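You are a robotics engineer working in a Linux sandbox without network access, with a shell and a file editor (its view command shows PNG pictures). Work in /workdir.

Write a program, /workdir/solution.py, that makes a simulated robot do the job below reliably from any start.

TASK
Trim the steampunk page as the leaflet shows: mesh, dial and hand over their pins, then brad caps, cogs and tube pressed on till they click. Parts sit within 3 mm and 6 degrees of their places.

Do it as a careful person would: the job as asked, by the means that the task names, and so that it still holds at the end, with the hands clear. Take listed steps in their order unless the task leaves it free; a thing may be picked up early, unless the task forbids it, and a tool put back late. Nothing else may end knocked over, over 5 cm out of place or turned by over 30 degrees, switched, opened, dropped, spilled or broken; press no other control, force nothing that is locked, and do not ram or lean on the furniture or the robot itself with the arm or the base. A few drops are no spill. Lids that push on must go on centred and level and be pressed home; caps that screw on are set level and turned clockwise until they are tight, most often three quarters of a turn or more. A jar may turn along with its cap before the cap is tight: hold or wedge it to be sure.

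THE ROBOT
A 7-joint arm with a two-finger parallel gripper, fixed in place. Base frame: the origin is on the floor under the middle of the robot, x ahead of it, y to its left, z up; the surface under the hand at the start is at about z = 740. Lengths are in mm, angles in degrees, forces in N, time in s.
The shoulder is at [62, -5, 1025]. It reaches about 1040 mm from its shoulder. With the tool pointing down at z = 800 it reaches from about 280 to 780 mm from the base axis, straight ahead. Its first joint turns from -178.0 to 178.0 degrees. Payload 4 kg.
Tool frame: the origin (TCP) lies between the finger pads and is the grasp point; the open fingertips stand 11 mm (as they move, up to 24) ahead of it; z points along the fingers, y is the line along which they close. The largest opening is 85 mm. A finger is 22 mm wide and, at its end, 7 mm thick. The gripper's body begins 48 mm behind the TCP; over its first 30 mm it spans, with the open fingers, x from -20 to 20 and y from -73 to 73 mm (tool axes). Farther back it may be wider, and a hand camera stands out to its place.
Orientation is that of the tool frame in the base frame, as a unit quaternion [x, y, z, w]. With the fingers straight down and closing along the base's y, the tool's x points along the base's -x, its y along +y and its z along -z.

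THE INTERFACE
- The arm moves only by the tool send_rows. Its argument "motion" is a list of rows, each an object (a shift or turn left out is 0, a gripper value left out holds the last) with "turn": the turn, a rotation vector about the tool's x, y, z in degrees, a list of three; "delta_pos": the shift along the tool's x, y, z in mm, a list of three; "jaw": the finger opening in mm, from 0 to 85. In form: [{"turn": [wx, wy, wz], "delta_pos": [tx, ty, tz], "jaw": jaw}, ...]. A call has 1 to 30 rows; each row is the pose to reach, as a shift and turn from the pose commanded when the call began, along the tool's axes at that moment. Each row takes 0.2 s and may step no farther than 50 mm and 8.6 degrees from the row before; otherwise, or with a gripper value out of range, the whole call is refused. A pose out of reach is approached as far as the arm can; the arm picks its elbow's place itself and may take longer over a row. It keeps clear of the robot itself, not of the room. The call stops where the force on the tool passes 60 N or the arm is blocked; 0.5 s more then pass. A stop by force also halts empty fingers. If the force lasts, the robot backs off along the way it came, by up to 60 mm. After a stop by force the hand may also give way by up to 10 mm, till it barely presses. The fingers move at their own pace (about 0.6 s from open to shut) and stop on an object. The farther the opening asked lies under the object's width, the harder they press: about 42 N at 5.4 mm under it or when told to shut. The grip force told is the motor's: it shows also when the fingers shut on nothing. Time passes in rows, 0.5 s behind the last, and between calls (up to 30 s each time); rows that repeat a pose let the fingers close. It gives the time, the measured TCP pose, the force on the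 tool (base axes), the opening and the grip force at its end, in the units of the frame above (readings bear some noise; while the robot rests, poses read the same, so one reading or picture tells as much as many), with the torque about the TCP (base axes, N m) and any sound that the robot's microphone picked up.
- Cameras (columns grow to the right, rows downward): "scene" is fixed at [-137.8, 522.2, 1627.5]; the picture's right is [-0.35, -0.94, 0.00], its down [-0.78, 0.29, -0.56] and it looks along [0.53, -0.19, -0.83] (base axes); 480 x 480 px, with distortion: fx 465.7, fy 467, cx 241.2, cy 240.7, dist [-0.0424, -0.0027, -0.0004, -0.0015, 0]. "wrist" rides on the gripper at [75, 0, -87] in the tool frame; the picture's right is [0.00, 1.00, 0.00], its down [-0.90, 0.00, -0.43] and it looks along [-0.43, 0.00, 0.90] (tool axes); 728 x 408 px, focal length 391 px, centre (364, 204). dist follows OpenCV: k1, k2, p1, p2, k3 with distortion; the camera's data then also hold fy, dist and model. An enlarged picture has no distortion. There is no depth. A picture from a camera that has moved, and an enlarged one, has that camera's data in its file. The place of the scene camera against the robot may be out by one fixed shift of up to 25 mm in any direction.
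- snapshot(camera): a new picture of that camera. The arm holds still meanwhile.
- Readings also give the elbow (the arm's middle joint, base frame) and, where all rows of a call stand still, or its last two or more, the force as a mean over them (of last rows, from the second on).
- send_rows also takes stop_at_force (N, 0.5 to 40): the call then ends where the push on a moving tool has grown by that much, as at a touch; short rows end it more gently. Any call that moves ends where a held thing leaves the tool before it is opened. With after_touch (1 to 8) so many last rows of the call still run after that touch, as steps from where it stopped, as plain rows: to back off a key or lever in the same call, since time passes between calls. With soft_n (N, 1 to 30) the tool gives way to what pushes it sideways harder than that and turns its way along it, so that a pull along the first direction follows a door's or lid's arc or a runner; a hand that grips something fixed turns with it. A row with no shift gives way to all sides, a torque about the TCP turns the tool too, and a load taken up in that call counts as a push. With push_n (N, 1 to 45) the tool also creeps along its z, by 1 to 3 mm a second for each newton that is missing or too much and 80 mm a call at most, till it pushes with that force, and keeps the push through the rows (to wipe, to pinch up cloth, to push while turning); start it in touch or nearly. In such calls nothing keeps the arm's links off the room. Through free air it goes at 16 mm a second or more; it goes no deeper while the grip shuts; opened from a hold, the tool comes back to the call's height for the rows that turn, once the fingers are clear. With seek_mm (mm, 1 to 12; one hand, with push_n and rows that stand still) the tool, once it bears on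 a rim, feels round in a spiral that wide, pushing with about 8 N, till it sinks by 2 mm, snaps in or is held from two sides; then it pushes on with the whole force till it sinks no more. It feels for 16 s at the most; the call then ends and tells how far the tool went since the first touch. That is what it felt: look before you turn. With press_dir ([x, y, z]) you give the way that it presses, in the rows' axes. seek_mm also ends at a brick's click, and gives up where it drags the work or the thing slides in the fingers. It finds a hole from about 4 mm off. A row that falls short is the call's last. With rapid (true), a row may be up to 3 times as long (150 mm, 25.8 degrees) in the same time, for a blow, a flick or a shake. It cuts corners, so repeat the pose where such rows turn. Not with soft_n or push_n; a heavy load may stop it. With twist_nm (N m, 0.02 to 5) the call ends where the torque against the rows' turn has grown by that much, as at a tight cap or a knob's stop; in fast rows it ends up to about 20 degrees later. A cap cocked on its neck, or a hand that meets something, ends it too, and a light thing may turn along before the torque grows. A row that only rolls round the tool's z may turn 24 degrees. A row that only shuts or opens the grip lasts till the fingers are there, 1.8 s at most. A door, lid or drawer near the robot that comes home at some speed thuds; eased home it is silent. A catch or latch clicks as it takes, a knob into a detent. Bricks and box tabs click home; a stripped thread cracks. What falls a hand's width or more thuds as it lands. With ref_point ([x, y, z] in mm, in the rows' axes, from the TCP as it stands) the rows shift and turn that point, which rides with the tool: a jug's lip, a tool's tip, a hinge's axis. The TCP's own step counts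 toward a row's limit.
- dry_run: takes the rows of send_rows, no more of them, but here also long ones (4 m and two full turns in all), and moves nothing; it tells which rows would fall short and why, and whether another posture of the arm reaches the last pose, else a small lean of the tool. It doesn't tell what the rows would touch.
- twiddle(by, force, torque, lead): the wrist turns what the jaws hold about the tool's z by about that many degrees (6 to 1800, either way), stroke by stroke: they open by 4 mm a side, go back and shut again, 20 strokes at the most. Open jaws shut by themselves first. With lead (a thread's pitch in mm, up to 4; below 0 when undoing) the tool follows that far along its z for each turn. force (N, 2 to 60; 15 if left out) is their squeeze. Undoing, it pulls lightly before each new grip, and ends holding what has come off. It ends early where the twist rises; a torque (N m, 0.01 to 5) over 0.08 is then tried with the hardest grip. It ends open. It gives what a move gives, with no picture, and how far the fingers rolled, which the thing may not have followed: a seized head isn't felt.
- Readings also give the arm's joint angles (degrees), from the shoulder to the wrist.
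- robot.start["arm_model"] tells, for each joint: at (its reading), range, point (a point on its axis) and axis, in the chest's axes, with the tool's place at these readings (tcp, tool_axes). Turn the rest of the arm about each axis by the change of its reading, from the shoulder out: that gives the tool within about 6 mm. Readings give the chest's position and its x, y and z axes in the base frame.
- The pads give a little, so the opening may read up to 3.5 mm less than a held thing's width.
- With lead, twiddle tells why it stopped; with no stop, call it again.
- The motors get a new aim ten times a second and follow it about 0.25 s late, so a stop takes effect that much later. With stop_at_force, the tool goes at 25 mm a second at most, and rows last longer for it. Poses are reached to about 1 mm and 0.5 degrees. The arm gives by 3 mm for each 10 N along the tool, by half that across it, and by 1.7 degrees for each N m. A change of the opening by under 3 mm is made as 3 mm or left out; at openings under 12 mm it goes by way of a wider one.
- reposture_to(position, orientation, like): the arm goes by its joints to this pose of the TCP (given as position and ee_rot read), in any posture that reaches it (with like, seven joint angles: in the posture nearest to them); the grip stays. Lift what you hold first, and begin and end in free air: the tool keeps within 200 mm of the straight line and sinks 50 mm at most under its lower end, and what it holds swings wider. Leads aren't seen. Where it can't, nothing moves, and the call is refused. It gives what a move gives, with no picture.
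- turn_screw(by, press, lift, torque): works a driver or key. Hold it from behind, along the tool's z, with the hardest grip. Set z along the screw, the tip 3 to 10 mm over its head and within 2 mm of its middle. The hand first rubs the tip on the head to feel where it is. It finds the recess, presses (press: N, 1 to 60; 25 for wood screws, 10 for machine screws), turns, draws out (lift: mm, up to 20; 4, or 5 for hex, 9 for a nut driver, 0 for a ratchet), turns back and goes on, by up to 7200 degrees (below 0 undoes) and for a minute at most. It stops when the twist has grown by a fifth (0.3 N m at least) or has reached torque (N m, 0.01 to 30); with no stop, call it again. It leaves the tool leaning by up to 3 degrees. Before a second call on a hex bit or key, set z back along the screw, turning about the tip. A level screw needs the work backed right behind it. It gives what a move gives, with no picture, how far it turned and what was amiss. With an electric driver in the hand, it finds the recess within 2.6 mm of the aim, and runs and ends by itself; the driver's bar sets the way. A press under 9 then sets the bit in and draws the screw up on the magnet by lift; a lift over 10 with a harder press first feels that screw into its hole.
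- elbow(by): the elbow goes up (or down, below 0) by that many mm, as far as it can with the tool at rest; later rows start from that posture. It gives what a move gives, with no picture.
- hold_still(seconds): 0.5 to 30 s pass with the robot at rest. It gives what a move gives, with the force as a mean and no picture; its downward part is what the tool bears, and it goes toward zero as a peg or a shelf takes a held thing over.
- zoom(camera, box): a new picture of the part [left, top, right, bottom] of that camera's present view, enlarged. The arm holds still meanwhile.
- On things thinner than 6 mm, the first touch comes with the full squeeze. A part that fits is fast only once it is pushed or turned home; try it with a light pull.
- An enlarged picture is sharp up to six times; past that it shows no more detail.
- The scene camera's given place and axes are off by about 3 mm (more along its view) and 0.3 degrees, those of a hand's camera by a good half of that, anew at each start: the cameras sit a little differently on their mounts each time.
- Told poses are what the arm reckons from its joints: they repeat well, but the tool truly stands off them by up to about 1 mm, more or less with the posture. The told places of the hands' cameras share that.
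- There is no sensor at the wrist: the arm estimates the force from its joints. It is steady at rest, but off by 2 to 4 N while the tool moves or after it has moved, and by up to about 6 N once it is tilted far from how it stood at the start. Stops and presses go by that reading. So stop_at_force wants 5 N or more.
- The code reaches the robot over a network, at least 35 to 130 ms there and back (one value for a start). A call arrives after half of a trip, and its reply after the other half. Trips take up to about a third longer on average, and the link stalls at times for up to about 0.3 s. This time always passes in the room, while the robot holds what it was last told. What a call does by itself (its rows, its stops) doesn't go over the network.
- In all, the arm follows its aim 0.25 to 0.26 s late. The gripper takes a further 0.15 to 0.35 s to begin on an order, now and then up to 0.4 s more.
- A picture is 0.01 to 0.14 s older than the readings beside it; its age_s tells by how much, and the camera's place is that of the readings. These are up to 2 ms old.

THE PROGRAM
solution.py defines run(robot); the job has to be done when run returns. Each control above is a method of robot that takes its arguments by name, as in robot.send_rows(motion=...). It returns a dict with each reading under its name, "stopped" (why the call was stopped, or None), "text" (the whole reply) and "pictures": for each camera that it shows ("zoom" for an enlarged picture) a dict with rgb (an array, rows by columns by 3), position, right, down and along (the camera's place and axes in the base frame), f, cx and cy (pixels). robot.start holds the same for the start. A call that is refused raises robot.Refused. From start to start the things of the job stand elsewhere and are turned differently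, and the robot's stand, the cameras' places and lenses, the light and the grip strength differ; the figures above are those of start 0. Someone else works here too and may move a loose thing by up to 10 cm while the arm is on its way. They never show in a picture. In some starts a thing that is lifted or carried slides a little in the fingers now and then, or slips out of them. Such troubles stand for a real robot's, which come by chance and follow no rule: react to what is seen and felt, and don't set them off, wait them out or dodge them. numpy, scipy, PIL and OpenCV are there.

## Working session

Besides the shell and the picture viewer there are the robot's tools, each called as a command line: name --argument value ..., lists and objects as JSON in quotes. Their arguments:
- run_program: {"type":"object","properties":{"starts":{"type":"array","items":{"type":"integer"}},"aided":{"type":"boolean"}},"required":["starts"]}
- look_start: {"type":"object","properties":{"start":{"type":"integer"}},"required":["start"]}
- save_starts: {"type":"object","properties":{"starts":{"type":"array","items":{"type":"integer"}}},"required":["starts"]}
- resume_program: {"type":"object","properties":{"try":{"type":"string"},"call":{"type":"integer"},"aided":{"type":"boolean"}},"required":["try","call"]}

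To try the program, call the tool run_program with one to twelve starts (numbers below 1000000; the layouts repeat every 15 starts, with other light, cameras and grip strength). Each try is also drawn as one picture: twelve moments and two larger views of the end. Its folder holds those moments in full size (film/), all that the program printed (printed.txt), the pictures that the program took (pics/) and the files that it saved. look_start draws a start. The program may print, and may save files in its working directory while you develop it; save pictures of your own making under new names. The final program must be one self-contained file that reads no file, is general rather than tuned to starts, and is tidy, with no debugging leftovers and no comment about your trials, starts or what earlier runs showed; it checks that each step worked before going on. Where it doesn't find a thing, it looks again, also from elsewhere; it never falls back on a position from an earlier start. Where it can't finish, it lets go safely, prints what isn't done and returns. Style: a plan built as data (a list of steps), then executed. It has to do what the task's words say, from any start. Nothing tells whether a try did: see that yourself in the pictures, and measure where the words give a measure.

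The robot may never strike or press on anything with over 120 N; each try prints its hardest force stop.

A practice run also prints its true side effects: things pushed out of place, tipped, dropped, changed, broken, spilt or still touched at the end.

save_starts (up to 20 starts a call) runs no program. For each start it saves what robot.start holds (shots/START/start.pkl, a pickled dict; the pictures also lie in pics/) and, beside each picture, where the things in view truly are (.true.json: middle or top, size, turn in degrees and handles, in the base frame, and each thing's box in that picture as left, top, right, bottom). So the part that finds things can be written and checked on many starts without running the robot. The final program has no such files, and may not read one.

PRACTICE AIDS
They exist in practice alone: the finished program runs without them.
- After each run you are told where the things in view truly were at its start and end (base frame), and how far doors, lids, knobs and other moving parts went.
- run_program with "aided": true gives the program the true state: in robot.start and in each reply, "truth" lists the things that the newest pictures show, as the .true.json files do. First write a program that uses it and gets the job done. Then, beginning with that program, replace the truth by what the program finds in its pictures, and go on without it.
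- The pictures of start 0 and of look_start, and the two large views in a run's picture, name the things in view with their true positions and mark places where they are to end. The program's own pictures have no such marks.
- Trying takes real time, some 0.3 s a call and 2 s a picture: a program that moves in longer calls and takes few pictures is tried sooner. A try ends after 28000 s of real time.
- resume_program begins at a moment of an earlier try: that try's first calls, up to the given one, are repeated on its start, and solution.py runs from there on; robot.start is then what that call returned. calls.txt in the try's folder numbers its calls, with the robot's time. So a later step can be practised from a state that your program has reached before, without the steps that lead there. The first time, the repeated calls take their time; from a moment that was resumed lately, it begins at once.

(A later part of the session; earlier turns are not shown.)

```bash
cd /workdir && cat src/c_models.py src/d_kin.py src/e_arm.py
```

```text
# ---------------------------------------------------------------- the kit

def page_shape():
    s = Shape(1.5).line(box(187, 251), 0, -1)
    s.radius = 125
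    for centre, angle, nx, ny in (((-53.5, 97.45), -4, 6, 4), ((-8.5, -19.5), 7, 5, 4), ((-18.5, -100.5), -3, 7, 4)):
        s.line(spin(box(9 * nx + 1.6, 9 * ny + 1.6), angle, centre), 0, 1)
        for i in range(nx):
            for j in range(ny):
                s.line(spin(box(7.4, 7.4, (9 * i - 4.5 * (nx - 1), 9 * j - 4.5 * (ny - 1))), angle, centre), 0, -1)
    for centre, teeth, tip, root in (((50, -70), 18, 26, 22.6), ((16.4, -36.4), 13, 19, 15.6), ((44.7, -16.6), 9, 13, 10.5)):
        s.line(gear(teeth, tip, root) + centre, 0, 1)
    for centre, teeth, tip, root in (((6.5, 107.5), 10, 14, 11.3), ((74.5, 20.5), 10, 13, 10.5), ((-71.5, -46.5), 12, 16, 12.8)):
        for side in (-1, 1):
            s.line(gear(teeth, tip + 0.3 * side, root + 0.3 * side, -0.26, 0.3 * side) + centre, 0, side)
    return s


def knob(s, foot, top):
    profile = [(6.8, foot), (6.8, top - 2.6), (4, top - .75), (0, top)]
    return s.lathe(profile, [(6.8, foot + .25), (6.9, top - 4.65), (6.65, top - 2.45)])


def cog_shape(teeth, tip, root, spokes=0, inner=0, outer=0, width=0):
    return knob(Shape(0.8).plate([gear(teeth, tip, root)] + windows(spokes, inner, outer, width), 0, 3), 3, 14).fill()


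def cap_shape():
    return knob(Shape(0.6).line(circle(2.2), 0).line(circle(4), 11.25), 0, 12).fill().paint('grey', 8, 11, 4)


def hand_shape():
    arrow = np.array([(5, -2.2), (16, -1.25), (16, -3.65), (24.1, 0), (16, 3.65), (16, 1.25), (5, 2.2)])
    s = Shape(0.6).plate([arrow], 0, 2)
    return s.lathe([(6.2, 0), (6.2, 7.5), (5.7, 8)], [(6.2, 0), (6.2, 7.5), (2.55, 8)], 2.5).fill().paint('red', 0, 4)


def dial_shape():
    s = Shape(1.0).lathe([(27.5, 0), (27.5, 7), (26.5, 7.7)], [(27.5, 0), (27.5, 7)], 2.5)
    s.line(circle(24.6), 7.7, -1).line(circle(2.5), 7.7, 1).line(circle(23.05), 7.7, 1).line(circle(22.65), 7.7, -1)
    for k in range(12):
        s.line(spin(box(8.45, 1.3, (18.6, 0)), 30 * k), 7.7, 1)
    return s.plate([circle(5.9, (0, 36)), circle(2.6, (0, 36))], 0, 4.5).plate([box(4, 4, (0, 28.8))], 0, 4.5).fill()


def mesh_shape():
    holes = [box(6.6, 6.6, (9 * i, 9 * j), 1.6) for i in range(-2, 3) for j in range(-4, 5)]
    s = Shape(2.0).plate([box(47.4, 83.5)] + holes, 0, 2.4).fill()
    border = [(x, y) for x in np.linspace(-20, 20, 12) for y in (-40.5, 40.5)] + [(x, y) for x in (-22.5, 22.5) for y in range(-35, 36, 10)]
    s.colour, s.spots = 'tan', np.c_[border, np.full(len(border), 2.4)]
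    return s


def tube_shape():
    half = [(6.5, 21.6), (6.8, 21.6), (6.8, 28.5), (6.3, 29)]
    s = Shape(0.8).lathe([(r, -z) for r, z in half[::-1]] + half, [(6.55, -28.75), (6.8, -21.6), (6.8, 21.6), (6.55, 28.75)])
    return s.fill().paint('teal', -21, 21)


def spins(step, stop=360):
    return [pose(turn('z', a)) for a in np.arange(0, stop - 1e-6, step)]


@dataclass
class Pinch:
    """A way to take a part: the fingers close along x of each frame, on the points of contact."""
    width: float
    frames: list
    contact: np.ndarray
    length: float


def barrel(width, z0, z1):
    return Pinch(width, spins(10), np.c_[np.zeros((16, 2)), np.linspace(z0, z1, 16)], z1 - z0)


def faces(width, radius, z, length):
    disc = np.vstack([polar(r * radius, np.arange(0, 360, 30)) for r in (0.6, 0.9)])
    return Pinch(width, [pose(turn('y', 90)), pose(turn('y', -90))], np.c_[disc, np.full(len(disc), z)], length)


@dataclass(eq=False)
class Kind:
    name: str
    shape: Shape
    count: int
    period: float  # the turn about z after which it looks the same; 0 if it is round
    lean: float  # how far it can tilt where it rests on an edge
    sign: tuple  # what gives it away in a survey: which map, over what radius, how full
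    pinches: list
    twins: list = (np.eye(4),)  # poses in which it looks nearly the same
    tumbled: list = ()  # other ways in which it can lie
    topples: list = ((20, 0.5),)  # tilts at which it may be let go, and their costs
    lies: bool = False  # its z axis is level when it rests
    squeeze: float = 6.0  # how far under its width the fingers are told to close
    scrape: float = 0.0  # how much deeper the fingertips may go, since it is so thin

    def __post_init__(self):
        self.same = spins(self.period or 10)
        if self.lies:
            self.same += [pose(turn('x', 180)) @ S for S in self.same]
        self.rest = turn('y', 90) if self.lies else np.eye(3)
        self.points = self.shape.marks[:, :3]
        self.field = max(60, 2.3 * self.shape.radius + 20)

    def attitudes(self, rest, lean, slack=1.9):
        """The ways it may lie like that, tilted by up to lean, so close together that its rim moves by slack."""
        step = min(15, math.degrees(slack / self.shape.radius))
        full = self.period if abs(rest[2, 2]) > 0.5 else 180 if self.lies else 360
        yaws = np.linspace(0, full, max(1, math.ceil(full / step)), endpoint=False)
        grid = np.arange(-(lean // (1.8 * step)), lean // (1.8 * step) + 1) * 1.8 * step
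        tilts = [(a, b, 0) for a in grid for b in grid if math.hypot(a, b) <= lean + 1]
        return [R @ turn('z', yaw) @ rest for R in Rot.from_rotvec(tilts, degrees=True).as_matrix() for yaw in yaws]

    def nearest(self, T, like):
        """Of the poses in which it looks as at T, the one that is turned least from like."""
        T = max((T @ S for S in self.same), key=lambda U: np.trace(U[:3, :3].T @ like[:3, :3]))
        return T if self.period else pose(swing(like[:3, 2], T[:3, 2]) @ like[:3, :3], T[:3, 3])

    def upright(self, R):
        """The nearest attitude in which it rests on a flat top."""
        axis = unit(R[:, 2] * (1, 1, 0)) if self.lies else np.array([0, 0, 1.])
        return swing(R[:, 2], axis) @ R


def make_kinds():
    side, over = turn('x', 90), turn('x', 180)
    edge = Pinch(50, spins(180), np.array([(0, y, z) for y in range(-40, 41, 2) for z in (-1.5, 0, 1.5)]), 16)
    steps = [shift(x, y) for x in (-9, 0, 9) for y in (-9, 0, 9)]
    return {k.name: k for k in (
        Kind('mesh', mesh_shape(), 1, 180, 24, ('busy', 26, 0.85), [edge], steps, squeeze=4.5, scrape=2.0),
        Kind('dial', dial_shape(), 1, 360, 24, ('busy', 26, 0.6), [barrel(55, 0.3, 7)], spins(30)),
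        Kind('large cog', cog_shape(18, 27, 23.55, 6, 8, 19.65, 3.3), 1, 60, 30, ('busy', 26, 0.75),
             [barrel(13.6, 3, 11.3)], spins(20, 60)),
        Kind('middle cog', cog_shape(13, 20, 16.55, 5, 8, 13.6, 2.6), 1, 360, 42, ('busy', 19, 0.75),
             [barrel(13.6, 3, 11.3)], spins(360 / 13)),
        Kind('tube', tube_shape(), 1, 0, 28, ('teal', 22, 0.2),
             [barrel(13, -20, 20), faces(58, 6.3, 0, 7)], lies=True),
        Kind('small cog', cog_shape(9, 14, 11.25).paint('dark', 0, 3), 1, 40, 55, ('dark', 11, 0.4),
             [barrel(13.6, 3, 11.3)]),
        Kind('hand', hand_shape(), 1, 360, 45, ('red', 12, 0.12), [barrel(12.4, 0.3, 7.5), faces(8, 6, 4, 12)],
             tumbled=[side @ turn('z', -9), side.T @ turn('z', 9), over], topples=[(20, 0.4), (35, 0.8), (46, 1.4), (90, 3), (115, 3.5)]),
        Kind('cap', cap_shape(), 3, 0, 45, ('grey', 6, 0.3), [barrel(13.6, 0.3, 9.3)],
             tumbled=[side, over], topples=[(20, 0.4), (33, 0.9), (90, 3), (115, 3.5)]))}


@dataclass(eq=False)
class Thing:
    kind: Kind
    T: np.ndarray
    placed: bool = False
    clicked: bool = False
    tried: list = field(default_factory=list)  # tool poses from which taking it failed

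    @property
    def middle(self):
        return apply(self.T, self.kind.shape.middle)


# ---------------------------------------------------------------- moving

class Kinematics:
    """The arm's geometry: where the tool is for given joints, and good joints for a pose."""

    def __init__(self, start):
        m = start['arm_model']
        axes, origin = np.array(start['chest axes'], float).T, np.array(start['chest position'], float)
        self.q0 = np.radians(m['at'])
        self.limit = np.radians(m['range'])
        self.point = np.array(m['point']) @ axes.T + origin
        self.axis = np.array(m['axis']) @ axes.T
        self.axis /= norm(self.axis, axis=1)[:, None]
        self.tool = pose(Rot.from_quat(start['ee_rot']).as_matrix(), start['position'])

    def forward(self, q):
        """Tool pose, and the points and axes of the joints."""
        turns = Rot.from_rotvec(self.axis * (q - self.q0)[:, None]).as_matrix()
        R, t = np.eye(3), np.zeros(3)
        points, axes = np.empty((7, 3)), np.empty((7, 3))
        for i in range(7):
            points[i], axes[i] = R @ self.point[i] + t, R @ self.axis[i]
            R = R @ turns[i]
            t = points[i] - R @ self.point[i]
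        return pose(R, t) @ self.tool, points, axes

    def solve(self, T, q, margin=4.0, tidy=0.0):
        """Joints near q for the pose T, or None. tidy pulls the elbow upright."""
        lo, hi = self.limit[:, 0] + np.radians(margin), self.limit[:, 1] - np.radians(margin)
        lo[3] += np.radians(8)
        q = np.clip(q, lo, hi)
        for k in range(40):
            now, points, axes = self.forward(q)
            err = np.r_[(T[:3, 3] - now[:3, 3]) / 400, Rot.from_matrix(T[:3, :3] @ now[:3, :3].T).as_rotvec()]
            if np.abs(err).max() < 1e-3 and (k > 6 or not tidy):
                return q
            J = np.vstack([np.cross(axes, now[:3, 3] - points).T / 400, axes.T])
            pull = np.zeros(7)
            pull[2] = -tidy * q[2] * (k < 6)
            for _ in range(2):
                step = pull + J.T @ np.linalg.solve(J @ J.T + 1e-4 * np.eye(6), err - J @ pull)
                stuck = ((q <= lo) & (step < 0)) | ((q >= hi) & (step > 0))
                if not stuck.any():
                    break
                J[:, stuck], pull[stuck] = 0, 0
            q = np.clip(q + step * min(1, 0.5 / (np.abs(step).max() + 1e-9)), lo, hi)
        return None

    def within(self, tools):
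        """Whether the arm is long enough for these tool poses."""
        wrists = tools[:, :3, 3] - tools[:, :3, 2] * norm(self.tool[:3, 3] - self.point[5])
        joints = self.point[[1, 3, 5]]
        return norm(wrists - joints[0], axis=1) < norm(np.diff(joints, axis=0), axis=1).sum()

    def posture(self, T):
        """The elbow-up joints for the pose T, or None."""
        wrist = T[:3, 3] - T[:3, 2] * norm(self.tool[:3, 3] - self.point[5]) - self.point[0]
        q = np.radians([np.degrees(np.arctan2(wrist[1], wrist[0])), 35, 0, 85, 0, 60, 0])
        now = self.forward(q)[0]
        best = None
        rel = now[:3, :3].T @ T[:3, :3]
        roll = np.arctan2(rel[1, 0] - rel[0, 1], rel[0, 0] + rel[1, 1]) * np.sign(self.axis[6] @ self.tool[:3, 2])
        for r in [roll] + ([-np.sign(roll) * 3.0] if abs(roll) > 2.2 else []):
            q[6] = r
            found = self.solve(T, q.copy(), tidy=1.0)
            if found is not None and (best is None or self.strain(found) < self.strain(best)):
                best = found
        return best

    def strain(self, q):
        """How awkward a posture is: elbow swung out, joints near their ends."""
        room = np.degrees(np.minimum(q - self.limit[:, 0], self.limit[:, 1] - q))
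        return abs(np.degrees(q[2])) / 30 + np.sum(np.maximum(0, 1 - room / 25) ** 2) * 2


def fingertip(width):
    """How far the fingertips stand ahead of the TCP at this opening."""
    return math.sqrt(57.5 ** 2 - (width / 2 - 5.5) ** 2) - 33.4


def finger_boxes(width, wider=0.0):
    """Pad, backing and link of both fingers as (low, high) corners in the tool frame."""
    y, z = width / 2, fingertip(width)
    right = [((-11, y, z - 38), (11, y + 7.5 + wider, z)), ((-9, y, z - 45), (9, y + 14 + wider, z - 9)),
             ((-18, y + 2, z - 62), (18, y + 34, z - 36))]
    return right + [((a[0], -b[1], a[2]), (b[0], -a[1], b[2])) for a, b in right]


BODY = np.vstack([skin(low, high, 20) for low, high in (
    ((-20, -73, -110), (20, 73, -48)), ((55, -16, -125), (105, 16, -80)), ((-62, -18, -130), (-30, 18, -85)),
    ((-48, -48, -300), (48, 48, -95)), ((40, -48, -175), (100, 48, -145)))])


def hand_points(width, opening=None):
    """Points on the hand, for fingers that move between the two openings."""
    boxes = finger_boxes(width, 0 if opening is None else (opening - width) / 2)
    points = np.vstack([skin(low, high, (3.7, 6, 18)[k % 3]) for k, (low, high) in enumerate(boxes)])
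    keep = (points[:, 2] > fingertip(width) - 16) | (np.abs(points[:, 0]) > 17)
    return np.vstack([points[keep], BODY])


YIELD = 0.4  # mm that the arm gives for each newton


class Arm:
    """The robot's controls in terms of poses in the base frame."""

    def __init__(self, robot):
        self.robot, self.kin = robot, Kinematics(robot.start)
        self.clicks = 0  # snaps heard, less pops
        self.note(robot.start)
        self.lens = View(robot.start['pictures']['wrist'])
        self.camera = inv(self.T) @ self.lens.told
        self.mount, self.wood = np.eye(4), self.lens.wood

    def note(self, reply, aim=None, settle=0.0):
        """Takes in a reply. Rows count from the commanded pose, so that is kept as aim."""
        self.reply = reply
        self.T = pose(Rot.from_quat(reply['ee_rot']).as_matrix(), reply['position'])
        self.q = np.radians(reply['joint angles'])
        self.width = reply['gripper_width']
        if aim is None or reply['stopped'] or self.misses(aim, 2.5):
            self.aim = self.T
        else:
            self.aim = aim @ nudge(settle * offset(aim, self.T))
        heard = str(reply.get('heard', ''))
        self.clicks += heard.count('snap') + heard.count('click') - heard.count('pop')
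        if reply['stopped'] or heard: print('      !', (reply['stopped'] or '')[:60], heard, reply['contact_force'])  #DEV
        return reply['stopped']

    def follow(self, path, jaw=None, **options):
        """Goes through the poses. Returns why it stopped, or None."""
        for first in range(0, len(path), 30):
            steps = [offset(self.aim, T) for T in path[first:first + 30]]
            rows = [dict(delta_pos=x[:3].tolist(), turn=x[3:].tolist()) for x in steps]
            if jaw is not None:
                rows = [dict(row, jaw=float(jaw)) for row in rows]
            last = path[first + len(rows) - 1]
            stopped = self.note(self.robot.send_rows(motion=rows, **options), last, 0.25 * (norm(steps[-1]) > 10))
            if stopped or self.misses(last, 15):
                return stopped
        return None

    def line(self, goal, step=40, jaw=None, **options):
        return self.follow(between(self.aim, goal, step) + [goal], jaw, **options)

    def creep(self, goals, force=7):
        """Goes to the goals in turn, slowly over the last stretch, and stops at a touch."""
        path = [T for A, B in zip([self.aim] + goals, goals) for T in between(A, B, 1 if B is goals[-1] else 4)]
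        return self.follow(path, stop_at_force=force)

    def jaws(self, width):
        self.follow([self.aim] * 3, min(85, width))

    def push(self, force, side=(0, 0, 0)):
        """Bears straight down with that force; side is a shift across it."""
        self.follow([shift(*side) @ self.aim] * 6, push_n=min(force, 45), press_dir=(-self.aim[2, :3]).tolist())
        if force > 45:
            self.follow([shift(z=(45 - force) * YIELD) @ self.aim] * 4)

    def gripping(self):
        return self.reply['grasp_force'] > 4 and self.width > 3

    def misses(self, goal, mm):
        x = offset(self.T, goal)
        return max(norm(x[:3]), norm(x[3:])) > mm

    def reposture(self, goal, q):
        try:
            self.note(self.robot.reposture_to(position=goal[:3, 3].tolist(), like=np.degrees(q).tolist(),
                                              orientation=Rot.from_matrix(goal[:3, :3]).as_quat().tolist()), goal)
        except self.robot.Refused as refusal:
            raise Trouble('the arm cannot get there') from refusal

    def snap(self, point=None, field=None):
        """A hand camera picture; with field, enlarged to that many mm of height round the point."""
        if field is None:
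            pic = self.robot.snapshot(camera='wrist')['pictures']['wrist']
        else:
            self.lens.T = self.T @ self.camera @ self.mount
            half = self.lens.size / 2 * np.clip(field * self.lens.scale(point) / self.lens.size[1], 1 / 6, 1)
            middle = np.clip(self.lens.project(point), half, self.lens.size - half)
            pic = self.robot.zoom(camera='wrist', box=np.r_[middle - half, middle + half].tolist())['pictures']['zoom']
        view = View(pic, self.mount, self.wood)
        view.tool, view.gap = self.T, self.width
        for low, high in finger_boxes(self.width):
            view.hide(apply(self.T, skin(np.subtract(low, 1), np.add(high, 1), 100)))
        return view
```

```bash
cd /workdir && cat src/f_g_ground.py src/f_h_grip.py build.py
```

```text
# ---------------------------------------------------------------- the table

TABLE_TOP = 740.0  # in the base frame
TABLE, BOARD = -13.0, -4.0  # these and all further heights are in the page's frame
CRUISE = 42.0
PINS = [(40, 62, 24), (40, 98, 12), (-50, 71, 10.2), (-50, -1, 10.2), (50, -70, 10.2), (16.4, -36.4, 10.2), (44.7, -16.6, 10.2)]
FIXTURES = ([(box(620, 290), BOARD), (box(187, 251), 0)]
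            + [(box(9, 184, (x, 0)), 4) for x in (-98.5, 98.5)] + [(box(124, 9, (0, y)), 4) for y in (-130.5, 130.5)]
            + [(circle(2, (x, y)), z) for x, y, z in PINS] + [(box(6, 21, (x, -88)), 11.5) for x in (-65, -27)]
            + [(box(7, 4, (x, y)), 2) for x in (-277, -239) for y in (71, 90)]
            + [(circle(2, at), 2) for at in ((167, 61), (252, 81))]
            + [(box(36, 6, (-165, y)), 4) for y in (43, 87)])


class Ground:
    """How high everything on the table stands, on a 1 mm grid of the page's frame."""
    LOW = np.array([-750, -500])

    def __init__(self, page, leaflet, things=()):
        self.frame = inv(page)
        self.z = np.full((1200, 1500), TABLE, np.float32)
        for outline, z in FIXTURES:
            self.add(outline, z)
        for thing in things:
            for outlines, z0, z1 in thing.kind.shape.slabs:
                p = apply(self.frame @ thing.T, np.vstack([np.c_[outlines[0], np.full(len(outlines[0]), z)] for z in (z0, z1)]))
                self.add(p[:, :2], p[:, 2].max())
        left, right = np.array(leaflet, float)
        back = unit(right - left)[::-1] * (-1, 1)
        for depth in range(0, 130, 2):
            self.add(np.array([left + depth * back, right + depth * back, right + 200 * back, left + 200 * back]), TABLE + 2.1 * (depth + 2))
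        self.grown = {0: self.z}

    def add(self, outline, z):
        hull = cv2.convexHull(np.round(outline - self.LOW).astype(np.int32))
        x, y, w, h = cv2.boundingRect(hull)
        patch = self.z[max(y, 0):y + h, max(x, 0):x + w]
        if patch.size:
            np.maximum(patch, cv2.fillConvexPoly(patch.copy(), hull - (max(x, 0), max(y, 0)), float(z)), out=patch)

    def clearance(self, T, points, margin=1):
        """How far the points stay above everything at the pose or poses T, with all things taken
        to be wider by margin (mm)."""
        if margin not in self.grown:
            disc = cv2.getStructuringElement(cv2.MORPH_ELLIPSE, (2 * abs(margin) + 1,) * 2)
            self.grown[margin] = (cv2.dilate if margin > 0 else cv2.erode)(self.z, disc)
        F = np.float32(self.frame @ T)
        x, y, z = np.moveaxis(F[..., :3, :3] @ np.float32(points.T) + F[..., :3, 3:], -2, 0)
        i, j = (np.clip(v - low + 0.5, 0, n - 1).astype(int) for v, low, n in zip((x, y), self.LOW, self.z.shape[::-1]))
        return (z - self.grown[margin][j, i]).min(-1)

    def misfit(self, kind, T):
        """How far a part at the pose T would float or be sunk in."""
        return max(0, self.clearance(T, kind.points, 2), -self.clearance(T, kind.points, -2))


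def spot_page(view):
    """Poses of what may be the page, a pale oblong in a rim of wood, in a view; best first."""
    cell, grid = 5, np.arange(-900, 901, 5)
    uv = view.project(np.stack(np.meshgrid(grid, grid, TABLE_TOP - TABLE), -1)[:, :, 0])
    rgb, seen = view.sample(uv) + 5, view.shows(uv)
    blue = np.log(rgb[..., 2] / rgb[..., 0])
    pale = np.float32(np.clip((blue - np.percentile(blue[seen], 25)) / 0.25 - 0.4, 0, 1) * seen)
    scores = []
    for yaw in range(0, 180, 4):
        masks = [cv2.fillPoly(np.zeros((91, 91), np.float32), [np.round(spin(o, yaw) / cell + 45).astype(np.int32) for o in outlines], 1)
                 for outlines in ([box(177, 241)], [box(270, 310), box(200, 264)])]
        scores.append(sum(cv2.filter2D(layer, -1, m / m.sum()) for layer, m in zip((pale, seen - pale), masks)))
    best, found = np.max(scores, 0), []
    while best.max() > 1.1 and len(found) < 3:
        j, i = np.unravel_index(best.argmax(), best.shape)
        found.append(pose(turn('z', 4 * np.argmax([s[j, i] for s in scores])), (grid[i], grid[j], TABLE_TOP - TABLE)))
        cv2.circle(best, (int(i), int(j)), 30, 0, -1)
    return found


def locate_page(shape, view):
    """How well a hand camera view shows the page, and its pose."""
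    found = [(0, None)]
    for guess in spot_page(view)[:1]:
        attitudes = [guess[:3, :3] @ turn('z', half + a) for half in (0, 180) for a in np.arange(-9, 10, 1.5)]
        for score, T in search(shape, [view], guess[:3, 3], attitudes, 24, 2.0)[:3]:
            T = fit(shape, [view], T, 6, spread=(20, 20, 10, 0.1, 0.1, 5))
            found.append((agreement(shape, [view], T), T))
    return max(found, key=lambda f: f[0])


def best_twin(kind, views, T):
    return max((T @ S for S in kind.twins), key=lambda U: merit(kind.shape, views, U))


def locate_held(kind, view, T):
    """The agreement and pose of a part that was at T in the fingers and may have slid in them."""
    shape, tool = kind.shape, view.tool
    step = min(8, math.degrees(1.9 / shape.radius))
    turns = [np.arange(-(most // step), most // step + 1) * step for most in (32, 20 * (kind.period > 0))]
    attitudes = [Rot.from_rotvec(pitch * tool[:3, 1], degrees=True).as_matrix() @ T[:3, :3] @ turn('z', yaw)
                 for pitch, yaw in itertools.product(*turns)]
    found = [(0.07, fit(shape, [view], T, 1.6, spread=(1, 1, 0.5, 1, 1, 2)))]
    for score, U in search(shape, [view], apply(T, shape.middle), attitudes, 14, 0.7)[:4]:
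        found.append((0, fit(shape, [view], U, 1.6, spread=(2, 2, 2, 3, 3, 3))))
    bonus, T = max(found, key=lambda f: f[0] + merit(shape, [view], f[1]))
    if kind.name == 'mesh':
        T = fit(shape, [view], best_twin(kind, [view], T), 1.0, spread=(1, 1, 0.5, 1, 1, 2))
    return agreement(shape, [view], T), T


def locate(kind, views, centre, ground):
    """The merit and pose of a part of this kind that lies near the centre, from close views."""
    shape, found = kind.shape, []
    ways = [(0, kind.rest, 0), (0.03, kind.rest, kind.lean)]
    for doubt, rest, lean in ways + [way for R in kind.tumbled for way in ((0.06, R, 0), (0.08, R, 25))]:
        for score, T in search(shape, views, centre, kind.attitudes(rest, lean), 10, 0.7)[:3]:
            T = fit(shape, views, best_twin(kind, views, fit(shape, views, T, 1.6)), 1.0)
            options = [T]
            level = pose(kind.upright(T[:3, :3]), T[:3, 3])
            if not kind.lies and norm(offset(level, T)[3:]) < math.degrees(0.9 / shape.radius):
                level = shift(z=-ground.clearance(level, kind.points, -2)) @ level
                options.append(fit(shape, views, level, 1.6, spread=(3, 3, 0.02, 0.02, 0.02, 10)))
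            for T, bonus in zip(options, (0, 0.06)):
                found.append((merit(shape, views, T) + bonus - doubt - 0.06 * min(4, max(0, ground.misfit(kind, T) - 1)), T))
    score, T = max(found, key=lambda f: f[0])
    return score, T if kind.period else T @ pose(turn('z', bearing(T[2, :2]) + 90))


def locate_seated(kind, views, seat):
    """The agreement and pose of a part that should be at about its seat."""
    shape = kind.shape
    starts = [seat, shift(z=2) @ seat] + [T for _, T in search(shape, views, apply(seat, shape.middle), kind.attitudes(kind.rest, 0), 4, 0.7)[:2]]
    found = [fit(shape, views, best_twin(kind, views, fit(shape, views, T, 2.5)), 1.0) for T in starts]
    T = max(found, key=lambda T: merit(shape, views, T))
    return agreement(shape, views, T), kind.nearest(T, seat)


class Survey:
    """Several views joined to one picture of the table from above, 1 mm to the pixel."""
    LOW, HIGH = np.array([-600, -207]), np.array([600, 330])

    def __init__(self, views, page):
        self.views, self.page = views, page
        x, y = np.meshgrid(*(np.arange(a, b) for a, b in zip(self.LOW, self.HIGH)))
        self.x, self.y = x, y
        grid = apply(page, np.stack([x, y, np.full(x.shape, BOARD)], -1))
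        self.maps = {name: np.zeros(x.shape, np.float32) for name in ('busy', 'red', 'teal', 'grey', 'dark')}
        self.inside, self.source = np.zeros(x.shape, np.float32), np.zeros(x.shape, int)
        self.tone = np.zeros(x.shape + (3,), np.float32)
        for k, view in enumerate(views):
            uv = view.project(grid)
            rgb, inside = view.sample(uv), cv2.distanceTransform(view.shows(uv).astype(np.uint8), cv2.DIST_L2, 3)
            tone = np.log(rgb / view.wood + 0.08)
            gx, gy = np.gradient(tone, axis=(0, 1))
            xx, yy, xy = (cv2.GaussianBlur(f.sum(-1), (0, 0), 3) for f in (gx * gx, gy * gy, gx * gy))
            better = inside > np.maximum(self.inside, 3)
            for name, layer in self.maps.items():
                layer[better] = ((xx + yy) / 2 - np.hypot((xx - yy) / 2, xy) > 7e-4 if name == 'busy' else view.tint(rgb, name))[better]
            self.inside[better], self.source[better], self.tone[better] = inside[better], k, tone[better]

    def compare(self, before):
        """Leaves in the maps only what has come onto the page since that survey."""
        page = (np.abs(self.x) < 108) & (np.abs(self.y) < 140) & (self.inside > 0) & (before.inside > 0)
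        tone = self.tone - np.median((self.tone - before.tone)[page], 0)
        changed = np.maximum(tone - cv2.dilate(before.tone, None), cv2.erode(before.tone, None) - tone).max(-1) > 0.1
        changed = cv2.morphologyEx(np.float32(changed & page), cv2.MORPH_CLOSE, np.ones((7, 7)))
        self.maps = {name: changed.copy() for name in self.maps}

    def blank(self, outline):
        hull = cv2.convexHull(np.round(outline - self.LOW).astype(np.int32))
        for layer in self.maps.values():
            cv2.fillConvexPoly(layer, hull, 0)

    def explain(self, thing):
        """Takes a thing that is known out of the maps."""
        i = np.clip(np.round(apply(inv(self.page), thing.middle)[:2] - self.LOW).astype(int), 0, self.HIGH - self.LOW - 1)
        view = self.views[self.source[i[1], i[0]]]
        seen = view.cast(view.project(apply(thing.T, thing.kind.points)), self.page[2, 3] + BOARD)
        self.blank(apply(inv(self.page), seen)[:, :2])

    def leaflet(self):
        """The two ends of the leaflet's foot; the leaflet is taken out of the maps."""
        pale = (self.maps['grey'] > 0.3) & (self.maps['teal'] < 0.3) & (self.y > 140)
        labels, n = ndimage.label(pale)
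        spans = [(s[1].stop - s[1].start, k + 1) for k, s in enumerate(ndimage.find_objects(labels))]
        mask = np.isin(labels, [k for span, k in spans if span > 70])
        columns = np.flatnonzero(mask.any(0))
        if not len(columns):
            return [(-330, 240), (330, 240)]
        foot = np.c_[columns, mask[:, columns].argmax(0)] + self.LOW
        lines = [(np.abs(d - at) < 2, angle, at) for angle in np.arange(-35, 35, 0.5)
                 for d in [foot @ polar(1, angle + 90)] for at in np.percentile(d, (3, 15, 30))]
        on, angle, at = max(lines, key=lambda line: line[0].sum())
        along = foot[on] @ polar(1, angle)
        unseen = max(0, 420 - np.ptp(along))
        ends = along.min() - 8 - unseen * (angle < 4), along.max() + 8 + unseen * (angle > -4)
        left, right, left_back, right_back = (polar(s, angle) + polar(at + d, angle + 90) for d in (-1, 300) for s in ends)
        self.blank(np.array([left, right, left_back, right_back]))
        return [left, right]

    def seek(self, kind, ground, sure=0.9):
        """What may be parts of this kind, each with its score; best first."""
        name, radius, full = kind.sign
        disc = cv2.getStructuringElement(cv2.MORPH_ELLIPSE, (2 * radius + 1,) * 2).astype(np.float32)
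        share = cv2.filter2D(self.maps[name], -1, disc / disc.sum())
        if name == 'grey':
            share *= cv2.blur(self.maps['busy'], (13, 13)) > 0.5
        share = cv2.GaussianBlur(share, (0, 0), radius / 5)
        flat = [R for rest in [kind.rest, *kind.tumbled] for R in kind.attitudes(rest, 0, 2.4)]
        found = []
        while share.max() > sure * full and len(found) < 200:
            j, i = np.unravel_index(share.argmax(), share.shape)
            cv2.circle(share, (int(i), int(j)), 11, 0, -1)
            spot = apply(self.page, (*(self.LOW + (i, j)), BOARD))
            view = self.views[self.source[j, i]]
            height = -ground.clearance(shift(*spot), skin((-6, -6, 0), (6, 6, 0), 6), -2) + (kind.rest @ kind.shape.middle)[2] + 7 * kind.lies
            centre = view.cast(view.project(spot), spot[2] + height)
            found.append(search(kind.shape, [view], centre, flat, 10, 1.0)[0] + (view,))
        found.sort(key=lambda f: -f[0])
        tilted = kind.attitudes(kind.rest, kind.lean, 3.0)
        for k, (score, T, view) in enumerate(found[:6]):
            if score < 0.45:
                other, U = search(kind.shape, [view], apply(T, kind.shape.middle), tilted, 8, 1.0)[0]
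                if other - 0.03 > score:
                    found[k] = other - 0.03, U, view
        apart = []
        for score, T, view in sorted(found, key=lambda f: -f[0]):
            thing = Thing(kind, T)
            if all(norm(thing.middle - other.middle) > 1.3 * kind.shape.radius for _, other in apart):
                apart.append((score, thing))
        return apart


# ---------------------------------------------------------------- choosing a grip

STEEPEST = 62  # how far the hand may lean, in degrees


@dataclass
class Grip:
    hold: np.ndarray  # the tool's pose in the part's frame
    width: float
    opening: float
    seat: np.ndarray


def holds(pinch):
    """Tool poses in the part's frame for this pinch, and how poor each hold is."""
    tip, centre = fingertip(pinch.width), pinch.contact.mean(0)
    across = np.array([[0, 1, 0], [1, 0, 0], [0, 0, -1.]])
    poses, costs = [], []
    for pitch, side, depth in itertools.product(range(0, 360, 10), (0, -3.5, 3.5, -7, 7, -10, 10), np.arange(-2, 9.1, 0.7)):
        R = turn('x', pitch) @ across
        x, y, z = ((pinch.contact - centre) @ pinch.frames[0][:3, :3] @ R + (side, 0, -depth)).T
        covered = pinch.length * np.clip(np.minimum(11 - np.abs(x), -z) / 2.5, 0, 1).mean()
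        if covered > 1.2:
            poses.append(pose(R, -R @ (side, 0, tip - depth)))
            costs.append(4 / covered + 0.03 * abs(side))
    anchors = np.array([pose(F[:3, :3], centre) for F in pinch.frames])
    return (anchors[:, None] @ np.array(poses)).reshape(-1, 4, 4), np.tile(costs, len(anchors))


def lean_cost(tools, weight):
    lean = slant(-tools[..., :3, 2])
    return np.where(lean < STEEPEST, weight * (lean / 30) ** 2, np.inf)


def fouling_cost(kind, width, hold):
    """The cost of the fingers coming near those pieces of the part that they are not to touch."""
    x, y, z = np.moveaxis(np.float32(kind.points - hold[:, None, :3, 3]) @ np.float32(hold[:, :3, :3]), -1, 0)
    gap = np.where(np.abs(y) > width / 2 + 0.8, np.maximum(z - fingertip(width), np.abs(x) - 11.5), 9).min(1)
    return np.where(gap > 0.3, 0.4 * np.maximum(0, 1.3 - gap), np.inf)


def room_cost(ground, tools, width, opening, least):
    """The cost of the hand coming near anything at these poses and on its way in."""
    points = hand_points(width, opening)
    room = ground.clearance(tools, points)
    cost = np.where(room > least, np.where(least > 0, 0.4, 0.15) * np.maximum(0, 1.2 - room), np.inf)
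    ok = np.isfinite(cost)
    for back in (5, 12):
        cost[ok] += np.where(ground.clearance(tools[ok] @ shift(z=-back), points) > 0, 0, np.inf)
    cost[ok] += 0.7 * (ground.clearance(tools[ok], points, 3) < np.minimum(room[ok], 0) - 0.5)
    cost[ok] += 2.0 * (ground.clearance(tools[ok], BODY, 8) < 6)
    return cost


def choose_grip(thing, seats, ground, kin, limit):
    """The easiest grip by which the thing can be taken where it lies and set down at one of the
    seats, which are (pose, cost, drop allowed); None if none costs less than limit."""
    kind, best = thing.kind, None
    places, extra, drops = map(np.array, zip(*seats))
    downs, known = -places[:, 2, :3], {}

    def reach_cost(tool):
        key = tuple(np.round(np.r_[8 * tool[:3, :3].ravel(), tool[:3, 3] / 25]))
        if key not in known:
            q = kin.posture(tool)
            known[key] = np.inf if q is None or kin.solve(shift(z=55) @ tool, q) is None else 0.4 * kin.strain(q)
        return known[key]

    for pinch in kind.pinches:
        hold, cost = holds(pinch)
        tools = thing.T @ hold
        cost = np.where(kin.within(tools), cost + lean_cost(tools, 0.4), np.inf)
        for T in thing.tried:
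            cost += 0.8 * (np.einsum('nij,ij->n', tools[:, :3, :3], T[:3, :3]) > 2.75)
        lean = np.degrees(np.arccos(np.clip(hold[:, :3, 2] @ downs.T, -1, 1)))
        at_seat = np.where(lean < STEEPEST, 0.7 * (lean / 30) ** 2, np.inf) + extra
        bound = cost + at_seat.min(1)
        order = np.argsort(bound)
        for batch in np.array_split(order, math.ceil(len(order) / 400)):
            if bound[batch[0]] >= limit:
                break
            sofar = cost[batch] + fouling_cost(kind, pinch.width, hold[batch])
            batch, sofar = batch[sofar < limit], sofar[sofar < limit]
            openings = np.array([11, 6]) + pinch.width
            rooms = np.array([room_cost(ground, tools[batch], pinch.width, o, 0.3 - kind.scrape) + 0.6 * k for k, o in enumerate(openings)])
            sofar = sofar + rooms.min(0)
            for k in np.argsort(sofar + at_seat[batch].min(1)):
                i = batch[k]
                if sofar[k] + at_seat[i].min() >= limit:
                    break
                spent = sofar[k] + reach_cost(tools[i])
                near = np.flatnonzero(spent + at_seat[i] < limit)
                totals = spent + at_seat[i, near] + room_cost(ground, places[near] @ hold[i], pinch.width, pinch.width + 6, -drops[near])
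                for j in np.argsort(totals)[:12]:
                    if totals[j] < limit:
                        total = totals[j] + reach_cost(places[near[j]] @ hold[i])
                        if total < limit:
                            limit, best = total - 0.08, Grip(hold[i], pinch.width, openings[rooms[:, k].argmin()], places[near[j]])
    print('   grip cost %.2f' % limit, best and (slant(-(thing.T @ best.hold)[:3, 2]).round(), slant(-(best.seat @ best.hold)[:3, 2]).round(), best.opening, apply(inv(best.hold), kind.pinches[0].contact.mean(0)).round(1) - (0, 0, fingertip(best.width)), ground.clearance(thing.T @ best.hold, hand_points(best.width)).round(1), ground.clearance(best.seat @ best.hold, hand_points(best.width)).round(1)))  #DEV
    return best


import glob,sys,re
src=''.join(open(f).read() for f in sorted(glob.glob('/workdir/src/*.py')))
if sys.argv[1:]==['final']:
    src=''.join(l for l in src.splitlines(True) if '#DEV' not in l).rstrip()+'\n'
else:
    src+=open('/workdir/dev/hooks.py').read()
    for f in sys.argv[1:]: src+='\n\n'+open(f'/workdir/dev/{f}.py').read()
open('/workdir/solution.py','w').write(src)
compile(src,'solution.py','exec')
```

run_program --starts '[11,5]' --aided true

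```text
start 11: the program ran to its end; ended at 784 s after 428 calls; force stops 0; side effects: none; picture: runs/015_start11/film.png
truly, at the start (base frame, mm): stiffened mesh patch middle [525.0, 240.0, 758.0], turned -90.0 degrees; pocket watch dial middle [573.0, -217.0, 753.0], turned 157.0 degrees; red watch hand middle [619.0, 90.0, 745.0], turned -67.0 degrees; silver brad cap middle [477.0, -41.0, 755.0], turned 100.0 degrees; silver brad cap middle [284.0, -51.0, 747.0], turned 75.0 degrees; silver brad cap middle [301.0, 32.0, 746.0], turned 57.0 degrees; large page cog middle [434.0, 398.0, 753.0], turned -9.0 degrees; middle page cog middle [368.0, 357.0, 756.0], turned 87.0 degrees; small page cog middle [303.0, 343.0, 752.0], turned 104.0 degrees; teal glitter tube middle [603.0, 359.0, 756.0], turned 53.0 degrees; mesh-printed board page middle [460.0, 75.0, 763.0], turned -90.0 degrees; page project board middle [460.0, 75.0, 748.0], turned -90.0 degrees; page leaflet middle [787.0, 74.0, 873.0], turned -80.0 degrees
truly, at the end (base frame, mm): stiffened mesh patch middle [495.0, 125.0, 754.0], turned -90.0 degrees; pocket watch dial middle [530.0, 35.0, 757.0], turned -90.0 degrees; red watch hand middle [527.0, 27.0, 765.0], turned -60.0 degrees; silver brad cap middle [531.0, 125.0, 761.0], turned 61.0 degrees; silver brad cap middle [522.0, 35.0, 775.0], turned 152.0 degrees; silver brad cap middle [459.0, 125.0, 761.0], turned -21.0 degrees; large page cog middle [390.0, 25.0, 762.0], turned -150.0 degrees; middle page cog middle [424.0, 58.0, 762.0], turned -90.0 degrees; small page cog middle [444.0, 30.0, 762.0], turned 150.0 degrees; teal glitter tube middle [372.0, 121.0, 764.0], turned -90.0 degrees; mesh-printed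 board page middle [460.0, 75.0, 763.0], turned -90.0 degrees; page project board middle [460.0, 75.0, 748.0], turned -90.0 degrees; page leaflet middle [787.0, 74.0, 873.0], turned -80.0 degrees

start 5: the program ran to its end; ended at 789 s after 452 calls; force stops 0; side effects: none; picture: runs/015_start5/film.png
truly, at the start (base frame, mm): stiffened mesh patch middle [308.0, 647.0, 758.0], turned -45.0 degrees; pocket watch dial middle [607.0, 392.0, 753.0], turned 102.0 degrees; red watch hand middle [612.0, 468.0, 745.0], turned -40.0 degrees; silver brad cap middle [530.0, 210.0, 755.0], turned 95.0 degrees; silver brad cap middle [491.0, 195.0, 755.0], turned 126.0 degrees; silver brad cap middle [433.0, 311.0, 755.0], turned -141.0 degrees; large page cog middle [176.0, 665.0, 756.0], turned -110.0 degrees; middle page cog middle [133.0, 510.0, 753.0], turned 15.0 degrees; small page cog middle [57.0, 613.0, 752.0], turned -172.0 degrees; teal glitter tube middle [282.0, 812.0, 747.0], turned 148.0 degrees; mesh-printed board page middle [378.0, 484.0, 763.0], turned -45.0 degrees; page project board middle [378.0, 484.0, 748.0], turned -45.0 degrees
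truly, at the end (base frame, mm): stiffened mesh patch middle [368.0, 545.0, 754.0], turned 135.0 degrees; pocket watch dial middle [456.0, 506.0, 757.0], turned -45.0 degrees; red watch hand middle [459.0, 498.0, 765.0], turned -16.0 degrees; silver brad cap middle [393.0, 570.0, 761.0], turned 42.0 degrees; silver brad cap middle [451.0, 500.0, 775.0], turned -67.0 degrees; silver brad cap middle [342.0, 519.0, 761.0], turned 108.0 degrees; large page cog middle [364.0, 400.0, 762.0], turned 135.0 degrees; middle page cog middle [364.0, 447.0, 762.0], turned -47.0 degrees; small page cog middle [398.0, 441.0, 762.0], turned -126.0 degrees; teal glitter tube middle [284.0, 455.0, 764.0], turned 135.0 degrees; mesh-printed board page middle [379.0, 485.0, 763.0], turned -45.0 degrees; page project board middle [378.0, 484.0, 748.0], turned -45.0 degrees; page leaflet middle [639.0, 683.0, 873.0], turned -28.0 degrees
```

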